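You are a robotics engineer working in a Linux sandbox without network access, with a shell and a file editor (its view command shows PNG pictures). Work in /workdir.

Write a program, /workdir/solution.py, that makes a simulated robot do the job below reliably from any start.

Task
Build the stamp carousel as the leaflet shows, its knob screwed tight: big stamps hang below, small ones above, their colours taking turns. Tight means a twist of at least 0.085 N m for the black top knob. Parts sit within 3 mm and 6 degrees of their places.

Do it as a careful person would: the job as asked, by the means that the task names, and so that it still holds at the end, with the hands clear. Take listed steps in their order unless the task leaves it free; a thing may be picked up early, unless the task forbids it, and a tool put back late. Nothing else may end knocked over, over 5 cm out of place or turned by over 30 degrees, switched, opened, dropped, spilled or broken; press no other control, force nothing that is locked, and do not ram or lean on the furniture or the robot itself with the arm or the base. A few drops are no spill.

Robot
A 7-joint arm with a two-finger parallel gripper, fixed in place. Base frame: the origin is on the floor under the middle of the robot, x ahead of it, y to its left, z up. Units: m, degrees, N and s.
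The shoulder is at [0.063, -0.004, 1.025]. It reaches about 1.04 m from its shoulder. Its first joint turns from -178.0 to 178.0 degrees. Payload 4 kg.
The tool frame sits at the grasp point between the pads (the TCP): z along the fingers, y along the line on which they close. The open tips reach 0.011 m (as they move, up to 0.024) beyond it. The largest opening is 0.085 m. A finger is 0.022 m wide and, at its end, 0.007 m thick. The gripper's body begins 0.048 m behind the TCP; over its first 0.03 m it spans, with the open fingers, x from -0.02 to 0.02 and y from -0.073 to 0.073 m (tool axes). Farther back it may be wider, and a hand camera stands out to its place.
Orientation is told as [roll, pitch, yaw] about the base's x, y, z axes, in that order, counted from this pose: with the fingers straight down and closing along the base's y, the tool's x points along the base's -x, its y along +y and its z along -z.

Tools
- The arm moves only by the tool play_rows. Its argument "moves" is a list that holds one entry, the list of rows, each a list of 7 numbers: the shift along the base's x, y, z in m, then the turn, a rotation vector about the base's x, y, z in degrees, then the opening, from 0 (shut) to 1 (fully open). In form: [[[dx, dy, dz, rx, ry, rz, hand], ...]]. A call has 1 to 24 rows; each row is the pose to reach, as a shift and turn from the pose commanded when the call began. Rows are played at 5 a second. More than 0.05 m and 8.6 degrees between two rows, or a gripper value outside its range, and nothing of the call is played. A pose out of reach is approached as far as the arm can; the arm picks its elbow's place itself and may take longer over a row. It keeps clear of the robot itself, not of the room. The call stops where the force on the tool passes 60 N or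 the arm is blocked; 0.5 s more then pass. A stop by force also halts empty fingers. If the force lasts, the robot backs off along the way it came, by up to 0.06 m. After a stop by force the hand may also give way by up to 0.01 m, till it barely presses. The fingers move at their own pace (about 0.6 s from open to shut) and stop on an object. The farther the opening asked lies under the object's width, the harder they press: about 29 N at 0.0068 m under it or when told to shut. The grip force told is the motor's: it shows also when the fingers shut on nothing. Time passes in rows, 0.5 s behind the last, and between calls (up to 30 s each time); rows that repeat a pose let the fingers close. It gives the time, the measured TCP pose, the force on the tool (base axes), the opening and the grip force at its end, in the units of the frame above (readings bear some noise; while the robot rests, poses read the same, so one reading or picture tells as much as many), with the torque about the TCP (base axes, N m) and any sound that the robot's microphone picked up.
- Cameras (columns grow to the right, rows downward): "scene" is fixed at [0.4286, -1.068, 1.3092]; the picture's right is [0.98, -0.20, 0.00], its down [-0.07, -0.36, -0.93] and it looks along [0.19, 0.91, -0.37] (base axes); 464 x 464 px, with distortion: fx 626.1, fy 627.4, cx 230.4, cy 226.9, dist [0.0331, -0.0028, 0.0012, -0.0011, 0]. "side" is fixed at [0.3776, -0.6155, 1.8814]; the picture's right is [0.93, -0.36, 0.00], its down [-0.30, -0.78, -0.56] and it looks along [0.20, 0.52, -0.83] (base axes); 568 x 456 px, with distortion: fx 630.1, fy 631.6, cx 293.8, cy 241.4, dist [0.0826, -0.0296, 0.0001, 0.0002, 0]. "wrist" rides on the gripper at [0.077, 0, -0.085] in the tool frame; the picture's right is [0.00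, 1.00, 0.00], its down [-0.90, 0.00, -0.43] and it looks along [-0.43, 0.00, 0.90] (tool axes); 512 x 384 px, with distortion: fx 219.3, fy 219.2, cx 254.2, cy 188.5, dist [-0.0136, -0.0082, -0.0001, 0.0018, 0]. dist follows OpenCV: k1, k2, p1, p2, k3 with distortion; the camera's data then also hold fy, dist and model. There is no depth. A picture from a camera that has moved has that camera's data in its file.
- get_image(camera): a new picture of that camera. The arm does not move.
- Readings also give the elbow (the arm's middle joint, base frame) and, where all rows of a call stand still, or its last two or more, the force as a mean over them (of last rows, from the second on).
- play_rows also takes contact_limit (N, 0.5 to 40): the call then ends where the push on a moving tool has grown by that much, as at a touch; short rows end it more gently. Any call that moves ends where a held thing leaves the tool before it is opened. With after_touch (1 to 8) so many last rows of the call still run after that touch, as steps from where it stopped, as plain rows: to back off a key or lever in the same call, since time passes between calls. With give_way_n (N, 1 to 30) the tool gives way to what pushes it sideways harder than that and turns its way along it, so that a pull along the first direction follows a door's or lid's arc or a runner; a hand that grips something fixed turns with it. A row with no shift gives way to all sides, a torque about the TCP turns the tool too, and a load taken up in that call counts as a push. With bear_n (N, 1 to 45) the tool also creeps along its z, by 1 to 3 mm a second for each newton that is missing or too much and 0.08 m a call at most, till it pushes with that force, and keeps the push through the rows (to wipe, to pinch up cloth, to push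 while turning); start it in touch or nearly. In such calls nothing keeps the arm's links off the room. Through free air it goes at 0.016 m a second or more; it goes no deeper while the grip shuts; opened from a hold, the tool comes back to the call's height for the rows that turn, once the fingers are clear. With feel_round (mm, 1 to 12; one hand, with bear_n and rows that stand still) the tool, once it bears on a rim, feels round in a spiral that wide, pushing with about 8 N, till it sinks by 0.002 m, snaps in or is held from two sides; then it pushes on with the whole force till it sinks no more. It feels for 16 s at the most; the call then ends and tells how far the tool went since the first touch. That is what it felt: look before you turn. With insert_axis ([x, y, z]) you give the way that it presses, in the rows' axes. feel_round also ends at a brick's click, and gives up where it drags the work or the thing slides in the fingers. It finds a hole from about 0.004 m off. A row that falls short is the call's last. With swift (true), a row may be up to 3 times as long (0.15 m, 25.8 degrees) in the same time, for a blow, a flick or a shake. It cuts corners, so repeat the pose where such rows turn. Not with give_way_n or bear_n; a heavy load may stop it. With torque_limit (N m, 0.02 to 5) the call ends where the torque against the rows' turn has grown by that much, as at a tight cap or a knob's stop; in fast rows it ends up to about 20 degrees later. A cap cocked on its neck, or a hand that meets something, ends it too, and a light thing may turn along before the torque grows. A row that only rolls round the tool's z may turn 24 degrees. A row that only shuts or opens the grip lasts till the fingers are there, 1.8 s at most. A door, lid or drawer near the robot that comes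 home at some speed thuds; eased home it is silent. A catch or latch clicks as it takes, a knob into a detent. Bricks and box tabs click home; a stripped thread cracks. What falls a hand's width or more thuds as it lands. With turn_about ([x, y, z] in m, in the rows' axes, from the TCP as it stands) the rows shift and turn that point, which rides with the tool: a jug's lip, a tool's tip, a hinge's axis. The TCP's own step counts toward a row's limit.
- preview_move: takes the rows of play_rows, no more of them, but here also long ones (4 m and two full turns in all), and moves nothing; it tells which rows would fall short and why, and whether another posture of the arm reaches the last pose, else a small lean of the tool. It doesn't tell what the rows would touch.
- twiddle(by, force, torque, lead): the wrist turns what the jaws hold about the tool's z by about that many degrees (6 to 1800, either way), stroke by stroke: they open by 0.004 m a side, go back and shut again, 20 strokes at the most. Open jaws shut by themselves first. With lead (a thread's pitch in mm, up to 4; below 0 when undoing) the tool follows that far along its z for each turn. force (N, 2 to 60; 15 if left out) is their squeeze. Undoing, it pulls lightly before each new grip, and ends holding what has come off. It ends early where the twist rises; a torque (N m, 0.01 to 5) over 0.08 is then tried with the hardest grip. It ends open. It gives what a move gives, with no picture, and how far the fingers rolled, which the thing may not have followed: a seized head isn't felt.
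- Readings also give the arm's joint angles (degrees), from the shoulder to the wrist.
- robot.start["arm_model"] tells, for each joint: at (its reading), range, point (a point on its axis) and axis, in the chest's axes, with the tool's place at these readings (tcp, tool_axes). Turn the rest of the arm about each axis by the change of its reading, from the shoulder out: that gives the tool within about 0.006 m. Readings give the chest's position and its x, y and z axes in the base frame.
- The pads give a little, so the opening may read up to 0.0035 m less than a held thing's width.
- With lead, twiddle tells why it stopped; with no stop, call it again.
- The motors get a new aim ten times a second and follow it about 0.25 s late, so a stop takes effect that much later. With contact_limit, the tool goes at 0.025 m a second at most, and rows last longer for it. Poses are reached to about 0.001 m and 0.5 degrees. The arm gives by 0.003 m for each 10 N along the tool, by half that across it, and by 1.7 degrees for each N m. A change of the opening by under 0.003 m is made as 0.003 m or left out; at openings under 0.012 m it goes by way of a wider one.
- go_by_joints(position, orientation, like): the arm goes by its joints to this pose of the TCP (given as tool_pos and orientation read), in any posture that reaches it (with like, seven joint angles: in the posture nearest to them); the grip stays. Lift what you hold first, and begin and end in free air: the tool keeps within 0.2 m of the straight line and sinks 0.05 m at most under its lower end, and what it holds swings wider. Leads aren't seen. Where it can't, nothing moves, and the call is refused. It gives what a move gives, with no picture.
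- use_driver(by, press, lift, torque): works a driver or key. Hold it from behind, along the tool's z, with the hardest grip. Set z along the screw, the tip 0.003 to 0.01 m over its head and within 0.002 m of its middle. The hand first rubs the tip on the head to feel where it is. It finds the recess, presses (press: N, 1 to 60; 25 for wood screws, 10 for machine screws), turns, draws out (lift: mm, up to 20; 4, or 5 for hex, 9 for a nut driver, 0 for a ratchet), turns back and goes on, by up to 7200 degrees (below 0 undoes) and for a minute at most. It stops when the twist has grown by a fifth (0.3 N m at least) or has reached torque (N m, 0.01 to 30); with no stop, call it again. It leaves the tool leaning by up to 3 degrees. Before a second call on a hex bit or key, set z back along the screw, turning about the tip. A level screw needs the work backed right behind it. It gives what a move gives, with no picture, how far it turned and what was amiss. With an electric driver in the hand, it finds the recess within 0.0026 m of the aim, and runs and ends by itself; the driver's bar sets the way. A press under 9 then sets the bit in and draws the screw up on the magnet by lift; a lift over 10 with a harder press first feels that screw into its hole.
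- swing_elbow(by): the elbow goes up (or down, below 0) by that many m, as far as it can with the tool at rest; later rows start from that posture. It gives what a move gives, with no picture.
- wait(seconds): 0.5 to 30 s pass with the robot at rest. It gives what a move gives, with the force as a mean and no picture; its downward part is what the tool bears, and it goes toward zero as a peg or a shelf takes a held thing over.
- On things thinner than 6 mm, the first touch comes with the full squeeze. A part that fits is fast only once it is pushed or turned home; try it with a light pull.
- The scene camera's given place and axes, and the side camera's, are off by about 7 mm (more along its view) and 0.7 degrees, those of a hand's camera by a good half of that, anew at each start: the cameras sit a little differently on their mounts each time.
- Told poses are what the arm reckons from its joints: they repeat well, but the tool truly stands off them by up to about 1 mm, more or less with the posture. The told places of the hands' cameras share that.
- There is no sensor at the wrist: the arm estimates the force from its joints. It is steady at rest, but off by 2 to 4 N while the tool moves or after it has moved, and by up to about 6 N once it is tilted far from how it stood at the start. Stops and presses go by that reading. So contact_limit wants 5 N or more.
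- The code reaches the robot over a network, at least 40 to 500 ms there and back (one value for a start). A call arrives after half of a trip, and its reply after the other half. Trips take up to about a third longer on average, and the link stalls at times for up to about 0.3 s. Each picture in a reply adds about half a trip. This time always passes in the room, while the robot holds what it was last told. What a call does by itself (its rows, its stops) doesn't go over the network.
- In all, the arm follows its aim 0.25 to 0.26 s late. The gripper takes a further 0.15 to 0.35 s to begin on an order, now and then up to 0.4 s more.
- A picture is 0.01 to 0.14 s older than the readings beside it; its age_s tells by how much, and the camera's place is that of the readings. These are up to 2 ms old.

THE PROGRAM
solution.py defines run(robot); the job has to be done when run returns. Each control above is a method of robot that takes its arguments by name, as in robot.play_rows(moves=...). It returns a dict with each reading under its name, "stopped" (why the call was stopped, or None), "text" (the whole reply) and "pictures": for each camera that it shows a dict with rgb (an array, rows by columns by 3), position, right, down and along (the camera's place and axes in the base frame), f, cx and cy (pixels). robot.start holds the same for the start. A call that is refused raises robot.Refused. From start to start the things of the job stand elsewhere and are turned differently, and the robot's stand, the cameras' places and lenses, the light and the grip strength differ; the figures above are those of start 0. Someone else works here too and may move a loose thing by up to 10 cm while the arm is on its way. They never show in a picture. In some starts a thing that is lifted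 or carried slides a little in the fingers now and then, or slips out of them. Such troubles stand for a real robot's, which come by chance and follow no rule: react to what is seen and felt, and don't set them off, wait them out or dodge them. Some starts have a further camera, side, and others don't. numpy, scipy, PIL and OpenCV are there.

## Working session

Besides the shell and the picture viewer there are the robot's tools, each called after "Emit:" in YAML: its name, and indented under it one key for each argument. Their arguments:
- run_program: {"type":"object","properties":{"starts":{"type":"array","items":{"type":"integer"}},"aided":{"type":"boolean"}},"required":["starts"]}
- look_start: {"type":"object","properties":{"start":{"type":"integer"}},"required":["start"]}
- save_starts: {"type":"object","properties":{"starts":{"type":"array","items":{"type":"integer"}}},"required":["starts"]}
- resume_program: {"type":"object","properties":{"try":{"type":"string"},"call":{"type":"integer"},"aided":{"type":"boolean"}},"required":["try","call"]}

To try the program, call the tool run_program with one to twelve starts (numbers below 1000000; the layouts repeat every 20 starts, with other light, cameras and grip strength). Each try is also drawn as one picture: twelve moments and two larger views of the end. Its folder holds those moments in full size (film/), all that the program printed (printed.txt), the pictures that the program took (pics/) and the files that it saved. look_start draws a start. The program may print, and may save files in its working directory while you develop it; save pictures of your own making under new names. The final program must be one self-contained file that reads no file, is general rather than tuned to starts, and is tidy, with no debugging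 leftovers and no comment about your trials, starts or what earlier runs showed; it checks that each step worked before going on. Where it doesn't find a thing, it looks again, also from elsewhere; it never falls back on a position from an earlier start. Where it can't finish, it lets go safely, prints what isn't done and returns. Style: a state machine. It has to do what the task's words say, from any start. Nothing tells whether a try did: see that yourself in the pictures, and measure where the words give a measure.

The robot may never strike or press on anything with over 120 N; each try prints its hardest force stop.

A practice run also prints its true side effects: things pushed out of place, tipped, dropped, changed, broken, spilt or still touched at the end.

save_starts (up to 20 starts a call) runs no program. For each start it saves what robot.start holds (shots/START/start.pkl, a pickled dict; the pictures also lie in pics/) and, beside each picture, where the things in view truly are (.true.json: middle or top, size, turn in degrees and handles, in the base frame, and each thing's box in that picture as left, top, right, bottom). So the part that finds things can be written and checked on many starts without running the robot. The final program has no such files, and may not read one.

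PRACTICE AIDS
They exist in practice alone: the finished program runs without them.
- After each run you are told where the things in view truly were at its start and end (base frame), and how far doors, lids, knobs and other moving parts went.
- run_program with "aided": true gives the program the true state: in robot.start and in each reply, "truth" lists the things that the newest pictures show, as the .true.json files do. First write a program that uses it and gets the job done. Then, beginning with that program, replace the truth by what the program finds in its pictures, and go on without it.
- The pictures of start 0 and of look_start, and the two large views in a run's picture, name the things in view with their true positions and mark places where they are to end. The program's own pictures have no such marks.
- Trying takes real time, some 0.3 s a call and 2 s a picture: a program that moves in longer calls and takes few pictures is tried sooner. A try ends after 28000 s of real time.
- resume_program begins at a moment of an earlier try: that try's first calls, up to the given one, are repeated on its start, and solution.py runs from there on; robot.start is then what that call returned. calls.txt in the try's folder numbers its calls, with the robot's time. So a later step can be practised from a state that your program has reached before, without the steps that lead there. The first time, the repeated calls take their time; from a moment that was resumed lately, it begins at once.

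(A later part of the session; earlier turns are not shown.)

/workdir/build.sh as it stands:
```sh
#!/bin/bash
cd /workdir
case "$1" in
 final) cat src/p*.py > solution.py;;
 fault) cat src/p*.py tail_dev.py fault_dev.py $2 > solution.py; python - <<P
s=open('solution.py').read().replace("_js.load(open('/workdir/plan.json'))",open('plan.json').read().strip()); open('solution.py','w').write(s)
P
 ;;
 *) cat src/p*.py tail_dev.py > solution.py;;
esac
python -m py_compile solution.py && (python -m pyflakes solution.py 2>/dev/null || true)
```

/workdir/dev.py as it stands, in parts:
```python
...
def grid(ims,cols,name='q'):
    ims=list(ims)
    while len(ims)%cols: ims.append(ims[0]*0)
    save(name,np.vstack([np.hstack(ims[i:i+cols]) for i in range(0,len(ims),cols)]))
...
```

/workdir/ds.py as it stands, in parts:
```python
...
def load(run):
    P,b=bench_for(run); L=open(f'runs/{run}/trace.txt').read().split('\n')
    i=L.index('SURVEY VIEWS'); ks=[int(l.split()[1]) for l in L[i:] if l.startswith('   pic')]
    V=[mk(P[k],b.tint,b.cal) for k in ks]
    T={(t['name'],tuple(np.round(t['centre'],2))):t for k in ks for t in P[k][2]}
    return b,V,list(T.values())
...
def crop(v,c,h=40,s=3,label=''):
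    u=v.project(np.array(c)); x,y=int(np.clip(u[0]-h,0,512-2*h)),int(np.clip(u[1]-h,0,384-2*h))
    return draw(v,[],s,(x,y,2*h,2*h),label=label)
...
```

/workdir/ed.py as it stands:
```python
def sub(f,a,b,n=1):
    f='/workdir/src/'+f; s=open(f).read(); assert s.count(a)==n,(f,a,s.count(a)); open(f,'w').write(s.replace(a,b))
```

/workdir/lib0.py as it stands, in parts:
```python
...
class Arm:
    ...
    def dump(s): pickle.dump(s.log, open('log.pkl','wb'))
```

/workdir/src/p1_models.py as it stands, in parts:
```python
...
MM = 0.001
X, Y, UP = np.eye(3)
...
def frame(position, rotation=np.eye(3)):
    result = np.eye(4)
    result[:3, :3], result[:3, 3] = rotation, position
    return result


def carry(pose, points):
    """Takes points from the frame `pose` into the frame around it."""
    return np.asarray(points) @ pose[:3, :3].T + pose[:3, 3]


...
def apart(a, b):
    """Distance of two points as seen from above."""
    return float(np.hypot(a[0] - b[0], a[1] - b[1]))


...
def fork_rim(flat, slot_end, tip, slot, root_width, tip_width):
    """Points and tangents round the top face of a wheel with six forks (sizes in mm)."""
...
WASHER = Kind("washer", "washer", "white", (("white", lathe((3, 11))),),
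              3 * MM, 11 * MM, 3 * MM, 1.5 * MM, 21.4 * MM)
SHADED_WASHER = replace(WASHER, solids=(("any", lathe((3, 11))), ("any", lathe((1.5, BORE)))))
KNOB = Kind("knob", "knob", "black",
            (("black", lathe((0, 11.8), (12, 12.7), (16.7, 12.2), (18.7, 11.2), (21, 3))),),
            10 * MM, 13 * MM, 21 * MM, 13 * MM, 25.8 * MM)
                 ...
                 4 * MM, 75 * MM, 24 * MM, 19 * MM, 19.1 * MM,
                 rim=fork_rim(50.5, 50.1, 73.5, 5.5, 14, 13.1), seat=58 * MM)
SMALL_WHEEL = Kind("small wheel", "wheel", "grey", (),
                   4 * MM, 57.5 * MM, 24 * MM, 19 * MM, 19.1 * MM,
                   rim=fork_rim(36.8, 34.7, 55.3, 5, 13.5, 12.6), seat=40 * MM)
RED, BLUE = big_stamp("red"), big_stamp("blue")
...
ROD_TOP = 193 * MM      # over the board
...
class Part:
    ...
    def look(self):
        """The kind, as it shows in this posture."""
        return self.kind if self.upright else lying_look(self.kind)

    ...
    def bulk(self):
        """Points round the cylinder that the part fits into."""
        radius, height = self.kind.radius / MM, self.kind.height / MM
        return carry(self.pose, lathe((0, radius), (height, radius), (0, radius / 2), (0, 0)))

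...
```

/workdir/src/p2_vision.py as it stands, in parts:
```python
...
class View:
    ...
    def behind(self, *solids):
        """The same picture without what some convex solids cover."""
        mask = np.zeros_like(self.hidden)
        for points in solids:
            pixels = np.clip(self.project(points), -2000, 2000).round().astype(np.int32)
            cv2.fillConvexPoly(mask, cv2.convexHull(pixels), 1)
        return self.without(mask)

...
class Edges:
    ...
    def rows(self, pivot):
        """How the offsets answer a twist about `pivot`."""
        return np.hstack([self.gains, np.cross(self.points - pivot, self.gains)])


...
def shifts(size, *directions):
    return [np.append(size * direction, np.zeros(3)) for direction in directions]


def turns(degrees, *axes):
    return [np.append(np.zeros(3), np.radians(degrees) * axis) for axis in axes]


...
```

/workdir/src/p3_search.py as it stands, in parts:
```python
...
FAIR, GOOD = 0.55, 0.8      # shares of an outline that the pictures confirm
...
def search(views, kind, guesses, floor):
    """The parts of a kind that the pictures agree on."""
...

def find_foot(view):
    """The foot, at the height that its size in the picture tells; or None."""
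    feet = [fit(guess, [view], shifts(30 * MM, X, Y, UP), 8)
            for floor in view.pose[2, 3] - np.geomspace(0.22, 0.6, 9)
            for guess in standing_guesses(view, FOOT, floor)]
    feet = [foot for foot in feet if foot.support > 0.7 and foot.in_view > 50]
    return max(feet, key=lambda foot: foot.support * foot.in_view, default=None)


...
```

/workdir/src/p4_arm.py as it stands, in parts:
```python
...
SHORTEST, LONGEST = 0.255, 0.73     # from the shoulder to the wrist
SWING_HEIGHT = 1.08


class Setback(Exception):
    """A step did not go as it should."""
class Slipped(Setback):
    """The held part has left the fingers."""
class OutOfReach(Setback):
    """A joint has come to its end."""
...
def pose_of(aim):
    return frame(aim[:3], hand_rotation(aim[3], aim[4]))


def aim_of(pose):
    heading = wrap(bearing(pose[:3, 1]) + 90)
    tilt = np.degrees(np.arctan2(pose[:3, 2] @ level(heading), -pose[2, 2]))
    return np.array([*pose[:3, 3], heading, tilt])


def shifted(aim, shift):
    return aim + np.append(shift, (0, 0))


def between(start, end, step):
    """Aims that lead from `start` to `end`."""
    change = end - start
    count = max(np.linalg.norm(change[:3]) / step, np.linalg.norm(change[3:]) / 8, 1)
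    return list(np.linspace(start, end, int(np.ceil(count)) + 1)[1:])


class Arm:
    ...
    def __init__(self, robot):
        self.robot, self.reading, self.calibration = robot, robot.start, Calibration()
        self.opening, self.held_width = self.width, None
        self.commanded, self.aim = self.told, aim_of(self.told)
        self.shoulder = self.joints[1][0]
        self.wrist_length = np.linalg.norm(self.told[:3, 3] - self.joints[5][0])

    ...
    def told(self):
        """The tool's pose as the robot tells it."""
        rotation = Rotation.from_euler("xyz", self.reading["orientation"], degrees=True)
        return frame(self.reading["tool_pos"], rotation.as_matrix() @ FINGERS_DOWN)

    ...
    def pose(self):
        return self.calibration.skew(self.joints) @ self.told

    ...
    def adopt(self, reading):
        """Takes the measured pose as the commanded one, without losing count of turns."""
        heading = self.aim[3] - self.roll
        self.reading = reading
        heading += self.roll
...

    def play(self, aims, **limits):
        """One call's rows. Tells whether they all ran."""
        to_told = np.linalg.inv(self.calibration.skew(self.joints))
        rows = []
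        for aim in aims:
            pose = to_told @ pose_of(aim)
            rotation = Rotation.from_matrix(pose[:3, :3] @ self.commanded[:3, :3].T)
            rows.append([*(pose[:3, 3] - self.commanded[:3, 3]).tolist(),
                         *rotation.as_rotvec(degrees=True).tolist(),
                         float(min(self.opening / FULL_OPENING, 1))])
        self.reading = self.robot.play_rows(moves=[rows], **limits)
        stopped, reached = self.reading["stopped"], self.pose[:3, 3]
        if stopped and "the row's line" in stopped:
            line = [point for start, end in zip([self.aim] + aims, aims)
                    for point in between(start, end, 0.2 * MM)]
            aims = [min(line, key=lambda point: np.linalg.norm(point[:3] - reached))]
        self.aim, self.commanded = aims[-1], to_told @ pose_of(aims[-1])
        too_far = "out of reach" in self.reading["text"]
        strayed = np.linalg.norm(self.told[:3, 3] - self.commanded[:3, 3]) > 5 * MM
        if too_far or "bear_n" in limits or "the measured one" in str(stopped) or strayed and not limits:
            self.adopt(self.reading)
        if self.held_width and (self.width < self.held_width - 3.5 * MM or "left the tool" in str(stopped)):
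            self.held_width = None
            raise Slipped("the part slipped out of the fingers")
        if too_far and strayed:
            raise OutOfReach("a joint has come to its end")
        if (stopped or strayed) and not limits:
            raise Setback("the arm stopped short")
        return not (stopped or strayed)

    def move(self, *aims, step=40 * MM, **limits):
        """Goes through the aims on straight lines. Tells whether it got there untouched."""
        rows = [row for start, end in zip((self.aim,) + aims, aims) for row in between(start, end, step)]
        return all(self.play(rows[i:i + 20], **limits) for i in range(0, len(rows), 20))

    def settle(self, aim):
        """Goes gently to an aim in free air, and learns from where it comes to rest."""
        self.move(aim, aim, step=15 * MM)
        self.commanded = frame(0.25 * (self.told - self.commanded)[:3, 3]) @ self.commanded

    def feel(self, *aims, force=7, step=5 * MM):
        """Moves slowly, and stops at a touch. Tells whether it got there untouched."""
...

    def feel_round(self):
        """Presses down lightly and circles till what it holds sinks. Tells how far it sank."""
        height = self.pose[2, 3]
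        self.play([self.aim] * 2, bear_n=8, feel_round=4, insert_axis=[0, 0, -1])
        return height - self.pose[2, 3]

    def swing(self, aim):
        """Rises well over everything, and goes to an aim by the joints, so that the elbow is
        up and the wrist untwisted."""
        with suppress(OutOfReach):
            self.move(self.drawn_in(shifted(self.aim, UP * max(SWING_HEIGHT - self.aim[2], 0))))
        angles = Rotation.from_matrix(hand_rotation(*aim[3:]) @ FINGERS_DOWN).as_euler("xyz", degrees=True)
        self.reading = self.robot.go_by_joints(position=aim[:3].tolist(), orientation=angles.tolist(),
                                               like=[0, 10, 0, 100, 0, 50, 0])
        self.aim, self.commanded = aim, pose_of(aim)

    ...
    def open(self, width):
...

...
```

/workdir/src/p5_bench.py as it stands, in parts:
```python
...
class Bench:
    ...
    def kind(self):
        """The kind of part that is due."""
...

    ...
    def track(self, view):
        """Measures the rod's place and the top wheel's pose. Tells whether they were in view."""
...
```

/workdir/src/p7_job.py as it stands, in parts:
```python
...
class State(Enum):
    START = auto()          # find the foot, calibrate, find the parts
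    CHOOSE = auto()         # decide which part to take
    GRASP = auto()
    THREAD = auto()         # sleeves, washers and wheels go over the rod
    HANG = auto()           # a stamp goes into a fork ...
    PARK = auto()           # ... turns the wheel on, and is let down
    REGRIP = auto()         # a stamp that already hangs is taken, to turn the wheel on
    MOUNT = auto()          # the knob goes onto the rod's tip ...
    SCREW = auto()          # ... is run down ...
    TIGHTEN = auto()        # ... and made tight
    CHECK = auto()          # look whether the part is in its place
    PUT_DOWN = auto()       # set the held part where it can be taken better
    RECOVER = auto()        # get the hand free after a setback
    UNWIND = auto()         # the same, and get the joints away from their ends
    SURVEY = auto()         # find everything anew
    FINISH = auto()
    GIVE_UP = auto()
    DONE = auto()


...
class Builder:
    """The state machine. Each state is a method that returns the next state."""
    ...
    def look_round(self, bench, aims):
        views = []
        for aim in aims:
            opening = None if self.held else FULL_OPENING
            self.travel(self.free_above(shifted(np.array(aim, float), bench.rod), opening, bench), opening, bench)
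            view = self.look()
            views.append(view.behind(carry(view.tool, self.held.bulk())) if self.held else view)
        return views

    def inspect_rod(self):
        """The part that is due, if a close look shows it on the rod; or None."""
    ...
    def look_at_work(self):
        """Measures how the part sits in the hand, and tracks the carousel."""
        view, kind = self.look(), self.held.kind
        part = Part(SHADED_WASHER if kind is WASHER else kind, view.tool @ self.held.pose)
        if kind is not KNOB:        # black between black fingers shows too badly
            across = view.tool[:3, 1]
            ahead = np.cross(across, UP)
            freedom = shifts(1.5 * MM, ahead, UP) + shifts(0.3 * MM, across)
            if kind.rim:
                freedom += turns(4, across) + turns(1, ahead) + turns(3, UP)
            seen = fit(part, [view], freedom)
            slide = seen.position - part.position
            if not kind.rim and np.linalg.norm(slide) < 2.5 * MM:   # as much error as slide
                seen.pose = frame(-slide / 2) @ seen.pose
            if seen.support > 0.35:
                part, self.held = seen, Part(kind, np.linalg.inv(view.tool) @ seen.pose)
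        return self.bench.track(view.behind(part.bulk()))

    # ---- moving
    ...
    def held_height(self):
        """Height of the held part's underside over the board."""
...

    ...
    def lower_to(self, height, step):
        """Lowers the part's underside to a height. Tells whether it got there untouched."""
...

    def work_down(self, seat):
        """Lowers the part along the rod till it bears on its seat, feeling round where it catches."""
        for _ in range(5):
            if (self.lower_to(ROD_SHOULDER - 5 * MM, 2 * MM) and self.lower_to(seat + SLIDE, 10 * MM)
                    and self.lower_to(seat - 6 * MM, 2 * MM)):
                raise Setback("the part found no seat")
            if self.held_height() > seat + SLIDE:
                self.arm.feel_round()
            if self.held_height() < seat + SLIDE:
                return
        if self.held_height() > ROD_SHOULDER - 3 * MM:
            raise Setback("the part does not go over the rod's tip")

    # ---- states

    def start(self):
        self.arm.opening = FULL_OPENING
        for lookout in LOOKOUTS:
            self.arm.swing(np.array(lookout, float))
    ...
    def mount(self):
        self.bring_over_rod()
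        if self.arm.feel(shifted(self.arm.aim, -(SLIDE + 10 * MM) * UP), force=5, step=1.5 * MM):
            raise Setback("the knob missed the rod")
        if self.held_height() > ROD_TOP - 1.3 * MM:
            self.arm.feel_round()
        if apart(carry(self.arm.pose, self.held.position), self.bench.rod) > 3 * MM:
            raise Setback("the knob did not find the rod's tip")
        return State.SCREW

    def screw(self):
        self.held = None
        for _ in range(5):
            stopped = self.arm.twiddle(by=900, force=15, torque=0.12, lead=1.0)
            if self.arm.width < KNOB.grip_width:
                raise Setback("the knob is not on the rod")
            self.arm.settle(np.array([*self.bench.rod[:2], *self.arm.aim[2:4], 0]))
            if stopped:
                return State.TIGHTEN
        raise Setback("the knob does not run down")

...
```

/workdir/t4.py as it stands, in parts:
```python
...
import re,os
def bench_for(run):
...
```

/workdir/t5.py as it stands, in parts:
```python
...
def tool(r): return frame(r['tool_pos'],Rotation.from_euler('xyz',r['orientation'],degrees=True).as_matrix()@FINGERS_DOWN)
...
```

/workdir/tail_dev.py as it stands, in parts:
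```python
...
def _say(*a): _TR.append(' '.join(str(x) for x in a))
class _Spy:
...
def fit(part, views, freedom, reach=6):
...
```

```bash
cd /workdir && cat ed.py && cp -r src src_v2 && python - <<'E'
from ed import sub
sub('src/p1_models.py','rim=fork_rim(50.5, 50.1, 73.5, 5.5, 14, 13.1), seat=58 * MM)','rim=fork_rim(50.5, 50.1, 73.5, 5.5, 14, 13.1), seat=57.3 * MM)')
sub('src/p1_models.py','seat=40 * MM)','seat=39.7 * MM)')

sub('src/p4_arm.py','''SWING_HEIGHT = 1.08
''','''SWING_HEIGHT = 1.08
GIVE = 0.6 * MM                     # by so much the stretched arm gives for each newton
''')
sub('src/p4_arm.py','''        self.commanded, self.aim = self.told, aim_of(self.told)
        self.shoulder''','''        self.commanded, self.aim = self.told, aim_of(self.told)
        self.touched = False        # after a touch, the commanded height is known only roughly
        self.shoulder''')
sub('src/p4_arm.py','''        stopped, reached = self.reading["stopped"], self.pose[:3, 3]
        if stopped and "the row's line" in stopped:
            line = [point for start, end in zip([self.aim] + aims, aims)
                    for point in between(start, end, 0.2 * MM)]
            aims = [min(line, key=lambda point: np.linalg.norm(point[:3] - reached))]
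        self.aim, self.commanded = aims[-1], to_told @ pose_of(aims[-1])
        too_far = "out of reach" in self.reading["text"]
        strayed = np.linalg.norm(self.told[:3, 3] - self.commanded[:3, 3]) > 5 * MM
        if too_far or "bear_n" in limits or "the measured one" in str(stopped) or strayed and not limits:
            self.adopt(self.reading)
        if self.held_width and (self.width < self.held_width - 3.5 * MM or "left the tool" in str(stopped)):
            self.held_width = None
            raise Slipped("the part slipped out of the fingers")
        if too_far and strayed:
            raise OutOfReach("a joint has come to its end")
        if (stopped or strayed) and not limits:
            raise Setback("the arm stopped short")
        return not (stopped or strayed)
''','''        stopped, too_far = self.reading["stopped"] or "", "out of reach" in self.reading["text"]
        path, self.aim, self.commanded = [self.aim] + aims, aims[-1], to_told @ pose_of(aims[-1])
        reached = self.pose[:3, 3]
        short = bool(stopped) or np.linalg.norm(reached - self.aim[:3]) > (5 if limits else 8) * MM
        if too_far or "bear_n" in limits or "the measured one" in stopped or short and not limits:
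            self.adopt(self.reading)
        elif short:
            line = [point for start, end in zip(path, aims) for point in between(start, end, 0.2 * MM)]
            self.aim, self.touched = min(line, key=lambda point: np.linalg.norm(point[:3] - reached)), True
            if stopped:
                self.commanded = to_told @ pose_of(self.aim)
        if self.held_width and (self.width < self.held_width - 3.5 * MM or "left the tool" in stopped):
            self.held_width = None
            raise Slipped("the part slipped out of the fingers")
        if short and too_far:
            raise OutOfReach("a joint has come to its end")
        if short and not limits:
            raise Setback("the arm stopped short")
        return not short
''')
sub('src/p4_arm.py','''        self.commanded = frame(0.25 * (self.told - self.commanded)[:3, 3]) @ self.commanded
''','''        shares, self.touched = (0.25, 0.25, 0.9 if self.touched else 0.25), False
        self.commanded = frame(shares * (self.told - self.commanded)[:3, 3]) @ self.commanded
''')
sub('src/p4_arm.py','''    def feel_round(self):
        """Presses down lightly and circles till what it holds sinks. Tells how far it sank."""
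        height = self.pose[2, 3]
        self.play([self.aim] * 2, bear_n=8, feel_round=4, insert_axis=[0, 0, -1])
        return height - self.pose[2, 3]
''','''    def press(self, aims, **more):
        """Presses down lightly all through some rows."""
        self.play(aims, bear_n=8, insert_axis=[0, 0, -1], **more)
        if not self.reading["stopped"]:
            self.commanded[2, 3] -= GIVE * np.clip(self.reading["force"][2] - 1, 0, 8)
        self.touched = True

    def feel_round(self):
        """Presses down lightly, and circles till what it holds sinks."""
        self.press([self.aim] * 2, feel_round=4)

    def press_and_roll(self, roll):
        """Presses down lightly, and turns the last joint to an angle."""
        self.press([self.aim] * 3 + list(np.linspace(self.aim, self.aim + (0, 0, 0, roll - self.roll, 0), 17)))
''')

sub('src/p7_job.py','''        view, kind = self.look(), self.held.kind
        part = Part(SHADED_WASHER if kind is WASHER else kind, view.tool @ self.held.pose)
        if kind is not KNOB:        # black between black fingers shows too badly
            across = view.tool[:3, 1]
            ahead = np.cross(across, UP)
            freedom = shifts(1.5 * MM, ahead, UP) + shifts(0.3 * MM, across)
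            if kind.rim:
                freedom += turns(4, across) + turns(1, ahead) + turns(3, UP)
            seen = fit(part, [view], freedom)
            slide = seen.position - part.position
            if not kind.rim and np.linalg.norm(slide) < 2.5 * MM:   # as much error as slide
                seen.pose = frame(-slide / 2) @ seen.pose
            if seen.support > 0.35:
                part, self.held = seen, Part(kind, np.linalg.inv(view.tool) @ seen.pose)
        return self.bench.track(view.behind(part.bulk()))
''','''        view = self.look()
        part = seen_in_hand(view, Part(self.held.kind, view.tool @ self.held.pose))
        self.held.pose = np.linalg.inv(view.tool) @ part.pose
        return self.bench.track(view.behind(part.bulk()))
''')
sub('src/p3_search.py','''def find_foot(view):''','''def seen_in_hand(view, part):
    """A held part where the picture shows it, if it has slid. Sleeves and the knob show too
    little between the fingers to tell."""
    across = view.tool[:3, 1]
    ahead = np.cross(across, UP)
    freedom = shifts(1.5 * MM, ahead, UP) + shifts(0.3 * MM, across)
    if part.kind.rim:
        seen = fit(part, [view], freedom + turns(4, across) + turns(1, ahead) + turns(3, UP))
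        return seen if seen.support > 0.35 else part
    if part.kind is WASHER:
        seen = fit(Part(SHADED_WASHER, part.pose), [view], freedom)
    elif part.kind.family == "stamp":
        seen = max((fit(Part(part.kind, frame(-slide * UP) @ part.pose), [view],
                        shifts(0.4 * MM, X, Y) + shifts(3 * MM, UP), 4)
                    for slide in (0, 6 * MM, 12 * MM)), key=lambda trial: trial.support)
    else:
        return part
    has_slid = seen.support > FAIR and np.linalg.norm(seen.position - part.position) > 2.5 * MM
    return Part(part.kind, seen.pose) if has_slid else part


def find_foot(view):''')
sub('src/p7_job.py','self.lower_to(seat - 6 * MM, 2 * MM)','self.lower_to(seat - 10 * MM, 2 * MM)')
sub('src/p7_job.py','''    MOUNT = auto()          # the knob goes onto the rod's tip ...
''','''    MOUNT = auto()          # the knob is started on the rod's thread ...
''')
sub('src/p7_job.py','''        if self.held_height() > ROD_TOP - 1.3 * MM:
            self.arm.feel_round()
        if apart(carry(self.arm.pose, self.held.position), self.bench.rod) > 3 * MM:
            raise Setback("the knob did not find the rod's tip")
        return State.SCREW
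''','''        self.arm.feel_round()
        self.arm.press_and_roll(140)
        self.arm.press_and_roll(-140)
        seated = self.arm.aim
        self.arm.move(seated)
        self.arm.feel(shifted(seated, 7 * MM * UP), force=5, step=1.5 * MM)     # a light pull
        if self.arm.pose[2, 3] > seated[2] + 3 * MM:
            raise Setback("the knob has not caught the thread")
        self.arm.move(seated)
        return State.SCREW
''')
E
./build.sh && cat > exp_tail.py <<'E'

# ---- resume with a rebuilt state (development only)
def run(robot):
    import pickle
    spy=_Spy(robot); b=Builder(spy)
    st=pickle.load(open('/workdir/state.pkl','rb'))
E
grep -n "arm_model" -r runs/022_start33/printed.txt | head -1; echo ok
```

```text
def sub(f,a,b,n=1):
    f='/workdir/src/'+f; s=open(f).read(); assert s.count(a)==n,(f,a,s.count(a)); open(f,'w').write(s.replace(a,b))
okTraceback (most recent call last):
  File "<stdin>", line 2, in <module>
  File "/workdir/ed.py", line 2, in sub
    f='/workdir/src/'+f; s=open(f).read(); assert s.count(a)==n,(f,a,s.count(a)); open(f,'w').write(s.replace(a,b))
                           ~~~~^^^
FileNotFoundError: [Errno 2] No such file or directory: '/workdir/src/src/p1_models.py'
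```

```bash
cd /workdir && rm -f exp_tail.py; ls -t /tmp/bash_jobs.$UID/ | head -3; d=/tmp/bash_jobs.$UID/$(ls -t /tmp/bash_jobs.$UID/ | sed -n 2p); ls $d; grep -l "press_and_roll" -r /tmp/bash_jobs.$UID/ 2>/dev/null | head
```

```text
a1ae7502117a
a1ae7502117a
```

```bash
cd /workdir && cat > e1.py <<'E'
from ed import sub
sub('p1_models.py','14, 13.1), seat=58 * MM)','14, 13.1), seat=57.3 * MM)')
sub('p1_models.py','seat=40 * MM)','seat=39.7 * MM)')

sub('p4_arm.py','''SWING_HEIGHT = 1.08
''','''SWING_HEIGHT = 1.08
GIVE = 0.6 * MM                     # by so much the stretched arm gives for each newton
''')
sub('p4_arm.py','''        self.commanded, self.aim = self.told, aim_of(self.told)
        self.shoulder''','''        self.commanded, self.aim = self.told, aim_of(self.told)
        self.touched = False        # after a touch, the commanded height is known only roughly
        self.shoulder''')
s=open('src/p4_arm.py').read()
a=s.index('        stopped, reached = self.reading["stopped"]'); b=s.index('    def move(self')
sub('p4_arm.py',s[a:b],'''        stopped, too_far = self.reading["stopped"] or "", "out of reach" in self.reading["text"]
        path, self.aim, self.commanded = [self.aim] + aims, aims[-1], to_told @ pose_of(aims[-1])
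        reached = self.pose[:3, 3]
        short = bool(stopped) or np.linalg.norm(reached - self.aim[:3]) > (5 if limits else 8) * MM
        if too_far or "bear_n" in limits or "the measured one" in stopped or short and not limits:
            self.adopt(self.reading)
        elif short:
            line = [point for start, end in zip(path, aims) for point in between(start, end, 0.2 * MM)]
            self.aim, self.touched = min(line, key=lambda point: np.linalg.norm(point[:3] - reached)), True
            if stopped:
                self.commanded = to_told @ pose_of(self.aim)
        if self.held_width and (self.width < self.held_width - 3.5 * MM or "left the tool" in stopped):
            self.held_width = None
            raise Slipped("the part slipped out of the fingers")
        if short and too_far:
            raise OutOfReach("a joint has come to its end")
        if short and not limits:
            raise Setback("the arm stopped short")
        return not short

''')
sub('p4_arm.py','''        self.commanded = frame(0.25 * (self.told - self.commanded)[:3, 3]) @ self.commanded
''','''        shares, self.touched = (0.25, 0.25, 0.9 if self.touched else 0.25), False
        self.commanded = frame(shares * (self.told - self.commanded)[:3, 3]) @ self.commanded
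''')
a=s.index('    def feel_round(self)'); b=s.index('    def swing(self')
sub('p4_arm.py',s[a:b],'''    def press(self, aims, **more):
        """Presses down lightly all through some rows."""
        self.play(aims, bear_n=8, insert_axis=[0, 0, -1], **more)
        if not self.reading["stopped"]:
            self.commanded[2, 3] -= GIVE * np.clip(self.reading["force"][2] - 1, 0, 8)
        self.touched = True

    def feel_round(self):
        """Presses down lightly, and circles till what it holds sinks."""
        self.press([self.aim] * 2, feel_round=4)

    def press_and_roll(self, roll):
        """Presses down lightly, and turns the last joint to an angle."""
        self.press([self.aim] * 3 + list(np.linspace(self.aim, self.aim + (0, 0, 0, roll - self.roll, 0), 17)))

''')
s=open('src/p7_job.py').read()
a=s.index('        view, kind = self.look(), self.held.kind'); b=s.index('        return self.bench.track(view.behind(part.bulk()))')
sub('p7_job.py',s[a:b],'''        view = self.look()
        part = seen_in_hand(view, Part(self.held.kind, view.tool @ self.held.pose))
        self.held.pose = np.linalg.inv(view.tool) @ part.pose
''')
sub('p3_search.py','''def find_foot(view):''','''def seen_in_hand(view, part):
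    """A held part where the picture shows it, if it has slid. Sleeves and the knob show too
    little between the fingers to tell."""
    across = view.tool[:3, 1]
    ahead = np.cross(across, UP)
    freedom = shifts(1.5 * MM, ahead, UP) + shifts(0.3 * MM, across)
    if part.kind.rim:
        seen = fit(part, [view], freedom + turns(4, across) + turns(1, ahead) + turns(3, UP))
        return seen if seen.support > 0.35 else part
    if part.kind is WASHER:
        seen = fit(Part(SHADED_WASHER, part.pose), [view], freedom)
    elif part.kind.family == "stamp":
        seen = max((fit(Part(part.kind, frame(-slide * UP) @ part.pose), [view],
                        shifts(0.4 * MM, X, Y) + shifts(3 * MM, UP), 4)
                    for slide in (0, 6 * MM, 12 * MM)), key=lambda trial: trial.support)
    else:
        return part
    has_slid = seen.support > FAIR and np.linalg.norm(seen.position - part.position) > 2.5 * MM
    return Part(part.kind, seen.pose) if has_slid else part


def find_foot(view):''')
sub('p7_job.py','self.lower_to(seat - 6 * MM, 2 * MM)','self.lower_to(seat - 10 * MM, 2 * MM)')
sub('p7_job.py',"# the knob goes onto the rod's tip ...","# the knob is started on the rod's thread ...")
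a=s.index('        if self.held_height() > ROD_TOP - 1.3 * MM:'); b=s.index('    def screw(self)')
sub('p7_job.py',s[a:b],'''        self.arm.feel_round()
        self.arm.press_and_roll(140)
        self.arm.press_and_roll(-140)
        seated = self.arm.aim
        self.arm.move(seated)
        self.arm.feel(shifted(seated, 7 * MM * UP), force=5, step=1.5 * MM)     # a light pull
        if self.arm.pose[2, 3] > seated[2] + 3 * MM:
            raise Setback("the knob has not caught the thread")
        self.arm.move(seated)
        return State.SCREW

''')
E
python e1.py && ./build.sh && sed -n '/def play/,/def move/p' src/p4_arm.py | head -20
```

```text
    def play(self, aims, **limits):
        """One call's rows. Tells whether they all ran."""
        to_told = np.linalg.inv(self.calibration.skew(self.joints))
        rows = []
        for aim in aims:
            pose = to_told @ pose_of(aim)
            rotation = Rotation.from_matrix(pose[:3, :3] @ self.commanded[:3, :3].T)
            rows.append([*(pose[:3, 3] - self.commanded[:3, 3]).tolist(),
                         *rotation.as_rotvec(degrees=True).tolist(),
                         float(min(self.opening / FULL_OPENING, 1))])
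        self.reading = self.robot.play_rows(moves=[rows], **limits)
        stopped, too_far = self.reading["stopped"] or "", "out of reach" in self.reading["text"]
        path, self.aim, self.commanded = [self.aim] + aims, aims[-1], to_told @ pose_of(aims[-1])
        reached = self.pose[:3, 3]
        short = bool(stopped) or np.linalg.norm(reached - self.aim[:3]) > (5 if limits else 8) * MM
        if too_far or "bear_n" in limits or "the measured one" in stopped or short and not limits:
            self.adopt(self.reading)
        elif short:
            line = [point for start, end in zip(path, aims) for point in between(start, end, 0.2 * MM)]
            self.aim, self.touched = min(line, key=lambda point: np.linalg.norm(point[:3] - reached)), True
```

```bash
cd /workdir && python - <<'E'
from ed import sub
sub('p4_arm.py','''        self.press([self.aim] * 3 + list(np.linspace(self.aim, self.aim + (0, 0, 0, roll - self.roll, 0), 17)))
''','''        end = self.aim + (0, 0, 0, roll - self.roll, 0)
        self.press([self.aim] * 2 + list(np.linspace(self.aim, end, int(abs(roll - self.roll) / 18) + 2)))
''')
sub('p7_job.py','''        self.arm.press_and_roll(140)
        self.arm.press_and_roll(-140)
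''','''        for roll in (140, 0, -140):     # back till the threads meet, then on
            self.arm.press_and_roll(roll)
''')
E
cat > fault_dev.py <<'E'

# ---- fault injection (development only): the fingers open for a moment, some rows after the lift began
import random as _rnd, json as _js
_PLAN = _js.load(open('/workdir/plan.json'))
class _Faulty:
    def __init__(s, robot):
        s._real = robot; s.start = robot.start; s.Refused = robot.Refused; s.left = None; s.spy = None
    def __getattr__(s, name): return getattr(s._real, name)
    def play_rows(s, **kw):
        rows = [list(r) for r in kw['moves'][0]]
        if s.left is None or len(kw) > 1 or rows[-1][6] > 0:
            s.left = None
            return s._real.play_rows(**kw)
        if s.left >= len(rows):
            s.left -= len(rows); return s._real.play_rows(**kw)
        k, s.left = s.left, None
        rows = rows[:k + 3]
        for r in rows[k:]: r[6] = s.spy.width / FULL_OPENING + 0.08
        s._real.play_rows(moves=[rows]); s.spy.n += 1; _CALLS.append(('x', {}, ''))
        r = s._real.play_rows(moves=[[[0, 0, 0, 0, 0, 0, 0]] * 2])
        r['stopped'] = 'INJECTED the held thing left the tool; the commanded pose is now the measured one'
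        return r
def _faulty_builder(robot):
    f = _Faulty(robot); spy = _Spy(f); f.spy = spy
    spy.rng = _rnd.Random(int(robot.start['pictures']['wrist']['rgb'].sum()) + _PLAN.get('seed', 0)); spy.width = 0.02
    b = Builder(spy); b.faulty = f; b.had = Counter()
    return b
def _arm_fault(name):
    f = getattr(Builder, name)
    def g(self):
        k = self.held.kind; step = self.bench.done; rng = self.robot.rng
        p = _PLAN['p'].get(str(step), 0)
        if self.had[step] < _PLAN.get('max', 1) and self.setbacks == 0 and rng.random() < p:
            self.had[step] += 1; self.robot.width = self.arm.width
            self.faulty.left = rng.randrange(*_PLAN['rows'])
            _say('   FAULT', self.faulty.left, k.name)
        return f(self)
    setattr(Builder, name, g)
for _n in ('thread', 'hang', 'mount'): _arm_fault(_n)
def run(robot):
    try: _faulty_builder(robot).run()
    except Exception:
        _say(_tb.format_exc()); raise
    finally:
        open('trace.txt', 'w').write('\n'.join(_TR) + '\n'); _pk.dump(_CALLS, open('calls.pkl', 'wb'))
E
cat > sum.sh <<'E'
#!/bin/bash
# sum.sh run : states in short, setbacks in full
grep -E "^[A-Z]|FAULT|STRAYS|INJECTED|left the tool|^   rod" runs/$1/trace.txt | python3 -c "
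import sys,re
last=None;n=0
for l in sys.stdin:
    l=l.rstrip(); w=l.split()
    if w[0] in('CHOOSE','RECOVER','GRASP','CHECK','PARK','HANG','THREAD','START','MOUNT','SCREW','TIGHTEN','SURVEY'): continue
    if w[0]=='rod':
        odd=[p.strip() for p in l.split('] ',2)[-1].split(';') if 'LYING' in p or (p.split() and p.split()[-1][0].isdigit() and float(p.split()[-1])<.8)]
        l='      odd: '+'; '.join(odd) if odd else ''
    elif w[0]=='call': l='   lost at '+re.search(r'\[.*?\]',l)[0]+' call '+w[1]
    l=l.replace('np.False_','LYING').replace('np.True_','up').replace('np.float64','').replace('State.','').replace(' fork=0','')
    key=re.sub(r't=\S+','',l)
    if l and key!=last: print(l[:${W:-200}])
    last=key if l else last
"
E
chmod +x sum.sh; ./sum.sh 019_start30 | head -30; grep -n -B7 -A1 "fingers missed" runs/019_start30/trace.txt | cut -c1-170 | head -32
```

```text
   FAULT topple sleeve
   lost at [0.5975, -0.0001, 1.0293] call 28
AFTER t=49.8 step=0 the part slipped out of the fingers THREAD
      odd: sleeve LYING 93 [585, -40, 751] 0.89
   FAULT topple big red stamp
   lost at [0.6215, 0.1128, 0.9046] call 105
AFTER t=175.3 step=3 the part slipped out of the fingers HANG
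      odd: big red LYING 144 [607, 166, 758] 0.72; sleeve LYING 93 [585, -40, 751] 0.86
PUT_DOWN t=331.3 step=3 fork=2
PUT_DOWN t=409.4 step=4 fork=1
   lost at [0.553, 0.1303, 0.9095] call 274
AFTER t=437.3 step=4 fork=1 the part slipped out of the fingers THREAD
   FAULT topple washer
   lost at [0.6036, -0.0088, 0.9442] call 309
AFTER t=489.3 step=5 fork=1 the part slipped out of the fingers THREAD
   lost at [0.5916, 0.0055, 1.0449] call 316
AFTER t=499.7 step=5 fork=1 the arm stopped short SURVEY
AFTER t=512.8 step=5 fork=1 a joint has come to its end GRASP
UNWIND t=512.8 step=5 fork=1
AFTER t=548.3 step=5 fork=1 the fingers missed the washer GRASP
AFTER t=637.5 step=5 fork=1 the part found no seat THREAD
   lost at [0.5897, 0.1907, 0.9836] call 410
AFTER t=647.1 step=5 fork=1 the part slipped out of the fingers SURVEY
AFTER t=675.6 step=5 fork=1 no washer is to be seen within reach CHOOSE
GIVE_UP t=707.1 step=5 fork=1
346-   rod [0.7195 0.0195 0.7443] yaw -0.7 ['red', 'blue', 'red', 'blue', 'red', 'blue'] washer [614, -11, 744] 1.00; small wheel [743, -145, 744] 0.88; small green [621,
347-CHOOSE t=536.1 step=5 fork=1
348-GRASP t=536.1 step=5 fork=1
349-   pic 65 call 338
350-     fit grasp washer at [ 0.6135 -0.0113  0.7443] d [ 0.  -0.1  0. ] lean [0. 0.]  sup 1.00/38
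351-   call 341 play_rows {'contact_limit': 7} [0.6153, -0.0097, 0.7718] F [-1.5, -0.6, 1.0] w 0.0363  {}
352-     settle [0.6144, -0.0103, 0.7711, 45.0, 20.0] err [ 0.2 -0.   0.4] F [-1.6, -0.6, 1.0]
353:AFTER t=548.3 step=5 fork=1 the fingers missed the washer State.GRASP
354-RECOVER t=548.3 step=5 fork=1
--
360-   rod [0.7195 0.0195 0.7443] yaw -0.7 ['red', 'blue', 'red', 'blue', 'red', 'blue'] washer [620, -13, 744] 1.00; small wheel [743, -145, 744] 0.90; small green [621,
361-CHOOSE t=560.7 step=5 fork=1
362-GRASP t=560.7 step=5 fork=1
363-   pic 69 call 355
364-     fit grasp washer at [ 0.6201 -0.0134  0.7443] d [ 0.1 -0.1  0. ] lean [0. 0.]  sup 1.00/38
365-   call 358 play_rows {'contact_limit': 7} [0.6216, -0.0119, 0.7712] F [-0.5, 0.7, -0.7] w 0.0363  {}
366-     settle [0.621, -0.0125, 0.7711, 45.0, 20.0] err [-0.   0.  -0.3] F [-0.5, 0.8, -0.9]
367:AFTER t=573.8 step=5 fork=1 the fingers missed the washer State.GRASP
368-RECOVER t=573.8 step=5 fork=1
--
374-   rod [0.7195 0.0195 0.7443] yaw -0.7 ['red', 'blue', 'red', 'blue', 'red', 'blue'] washer [625, -12, 744] 1.00; small wheel [743, -145, 744] 0.91; small green [562,
375-CHOOSE t=587.0 step=5 fork=1
376-GRASP t=587.0 step=5 fork=1
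377-   pic 73 call 372
378-     fit grasp washer at [ 0.6245 -0.0123  0.7443] d [-0.1 -0.2  0. ] lean [0. 0.]  sup 1.00/38
379-   call 375 play_rows {'contact_limit': 7} [0.6267, -0.0113, 0.7714] F [-2.4, -0.3, 0.4] w 0.0363  {}
380-     settle [0.6256, -0.0116, 0.7711, 30.0, 20.0] err [ 0.6 -0.4 -0.1] F [-2.3, -0.4, 0.2]
381:AFTER t=600.3 step=5 fork=1 the fingers missed the washer State.GRASP
382-RECOVER t=600.3 step=5 fork=1
```

```bash
cd /workdir && cat > t13.py <<'E'
from ds import *
def survey_views(run,t0,n=8):
    P,b=bench_for(run); L=open(f'runs/{run}/trace.txt').read().split('\n')
    i=next(i for i,l in enumerate(L) if l.startswith(f'SURVEY t={t0}')); ks=[]
    for l in L[i+1:]:
        if re.match('[A-Z]',l): break
        if l.startswith('   pic'): ks.append(int(l.split()[1]))
    b.done=int(re.search(r'step=(\d)',L[i])[1])
    return b,[mk(P[k],b.tint,b.cal) for k in ks]
def first_survey(run,step):
    L=open(f'runs/{run}/trace.txt').read().split('\n')
    return survey_views(run,next(re.search(r't=(\S+)',l)[1] for l in L if l.startswith('SURVEY') and f'step={step}' in l))
if __name__=='__main__':
    ims=[]
    for run,c in (('019_start29',(.681,.101,.76)),('019_start31',(.692,.134,.755))):
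        b,V=first_survey(run,2); print(len(V))
        ims+=[crop(v,c,96,2) for v in V[:3]]
    grid(ims,3)
E
python t13.py
```

```text
9
9
```

View /workdir/v/q.png

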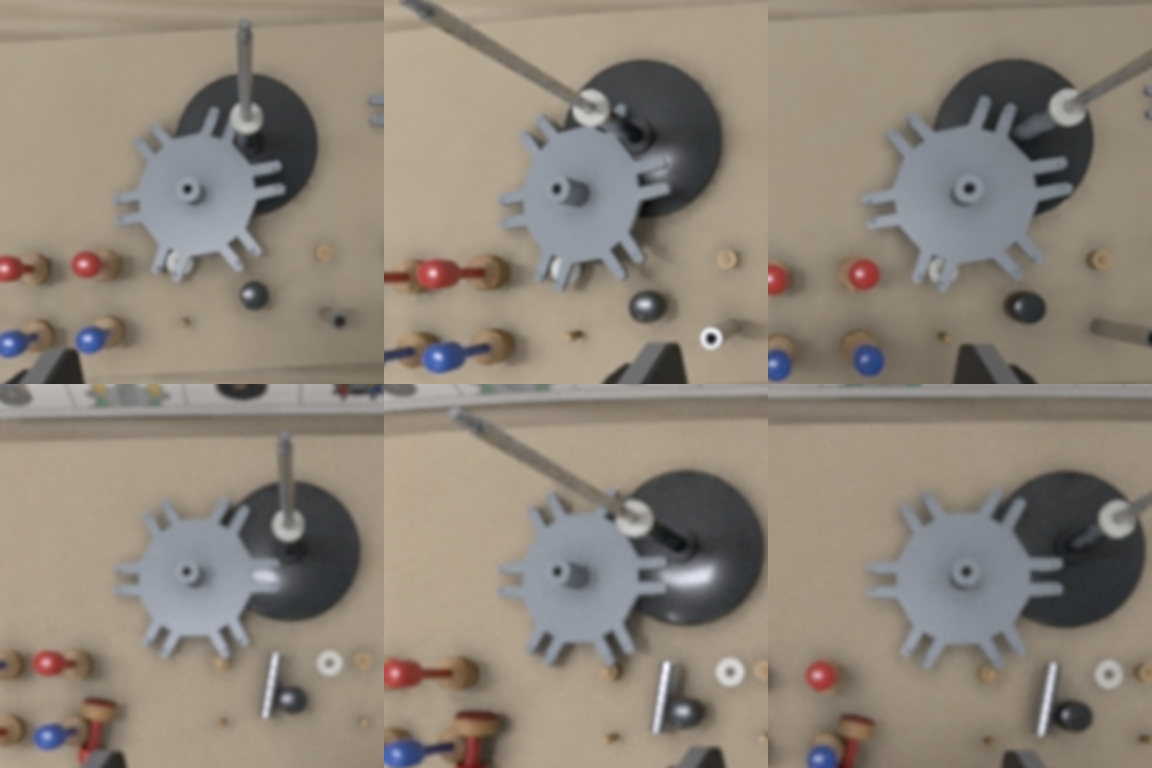

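```bash
cd /workdir && W=170 ./sum.sh 019_start32 | head -14; echo; W=220 ./sum.sh 019_start27 | head -24; cat > t14.py <<'E'
from t13 import *
ims=[]
for run,st,c in (('019_start32',0,(.649,.079,.75)),('019_start32',4,(.649,.079,.75)),('019_start27',3,(.654,.035,.755))):
    b,V=first_survey(run,st); ims+=[crop(v,c,64,2) for v in V[:3]]
grid([ims[i] for i in (0,1,3,4,6,8)],6)
E
python t14.py
```

```text
   FAULT drop sleeve
   lost at [0.6197, 0.0422, 1.0085] call 26
AFTER t=52.2 step=0 the part slipped out of the fingers THREAD
      odd: sleeve LYING -119 [662, 103, 751] 0.92
   FAULT drop washer
   lost at [0.6184, 0.0225, 0.9704] call 63
AFTER t=120.2 step=1 the part slipped out of the fingers THREAD
      odd: sleeve LYING -118 [662, 104, 751] 0.88
AFTER t=139.1 step=1 a joint has come to its end GRASP
UNWIND t=139.1 step=1
      odd: sleeve LYING -119 [662, 104, 751] 0.90
PUT_DOWN t=186.4 step=1
   STRAYS [('sleeve', LYING, [0.484, 0.131, 0.751], (0.93))]
   STRAYS [('sleeve', LYING, [0.484, 0.131, 0.751], (0.93)), ('sleeve', LYING, [0.484, 0.215, 0.751], (0.88))]

   FAULT topple sleeve
   lost at [0.6049, -0.002, 1.0293] call 28
AFTER t=50.8 step=0 the part slipped out of the fingers THREAD
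      odd: sleeve LYING 151 [655, 12, 751] 0.97
   FAULT drop washer
   lost at [0.6208, 0.0212, 0.9698] call 64
AFTER t=112.2 step=1 the part slipped out of the fingers THREAD
      odd: washer [623, 11, 753] 0.66; sleeve LYING 152 [655, 13, 751] 0.71
   lost at [0.7305, 0.1966, 0.8471] call 112
AFTER t=196.6 step=2 the part slipped out of the fingers THREAD
      odd: sleeve LYING 152 [655, 12, 751] 0.82; washer [623, 11, 753] 0.74
   STRAYS [('sleeve', LYING, [0.484, 0.185, 0.751], (1.0))]
   FAULT drop big blue stamp
   lost at [0.6263, 0.074, 0.883] call 171
AFTER t=281.3 step=3 fork=5 the part slipped out of the fingers HANG
      odd: washer [623, 11, 753] 0.63
   STRAYS [('sleeve', LYING, [0.485, 0.165, 0.751], (0.96))]
AFTER t=422.3 step=3 fork=1 no big blue stamp is to be seen within reach CHOOSE
      odd: sleeve [912, 246, 735] 0.65; washer [623, 11, 753] 0.66
AFTER t=449.8 step=3 fork=1 no big blue stamp is to be seen within reach CHOOSE
      odd: washer [623, 11, 753] 0.65
AFTER t=480.1 step=3 fork=1 no big blue stamp is to be seen within reach CHOOSE
      odd: sleeve [912, 246, 735] 0.73; washer [623, 11, 753] 0.64
AFTER t=510.8 step=3 fork=1 no big blue stamp is to be seen within reach CHOOSE
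```

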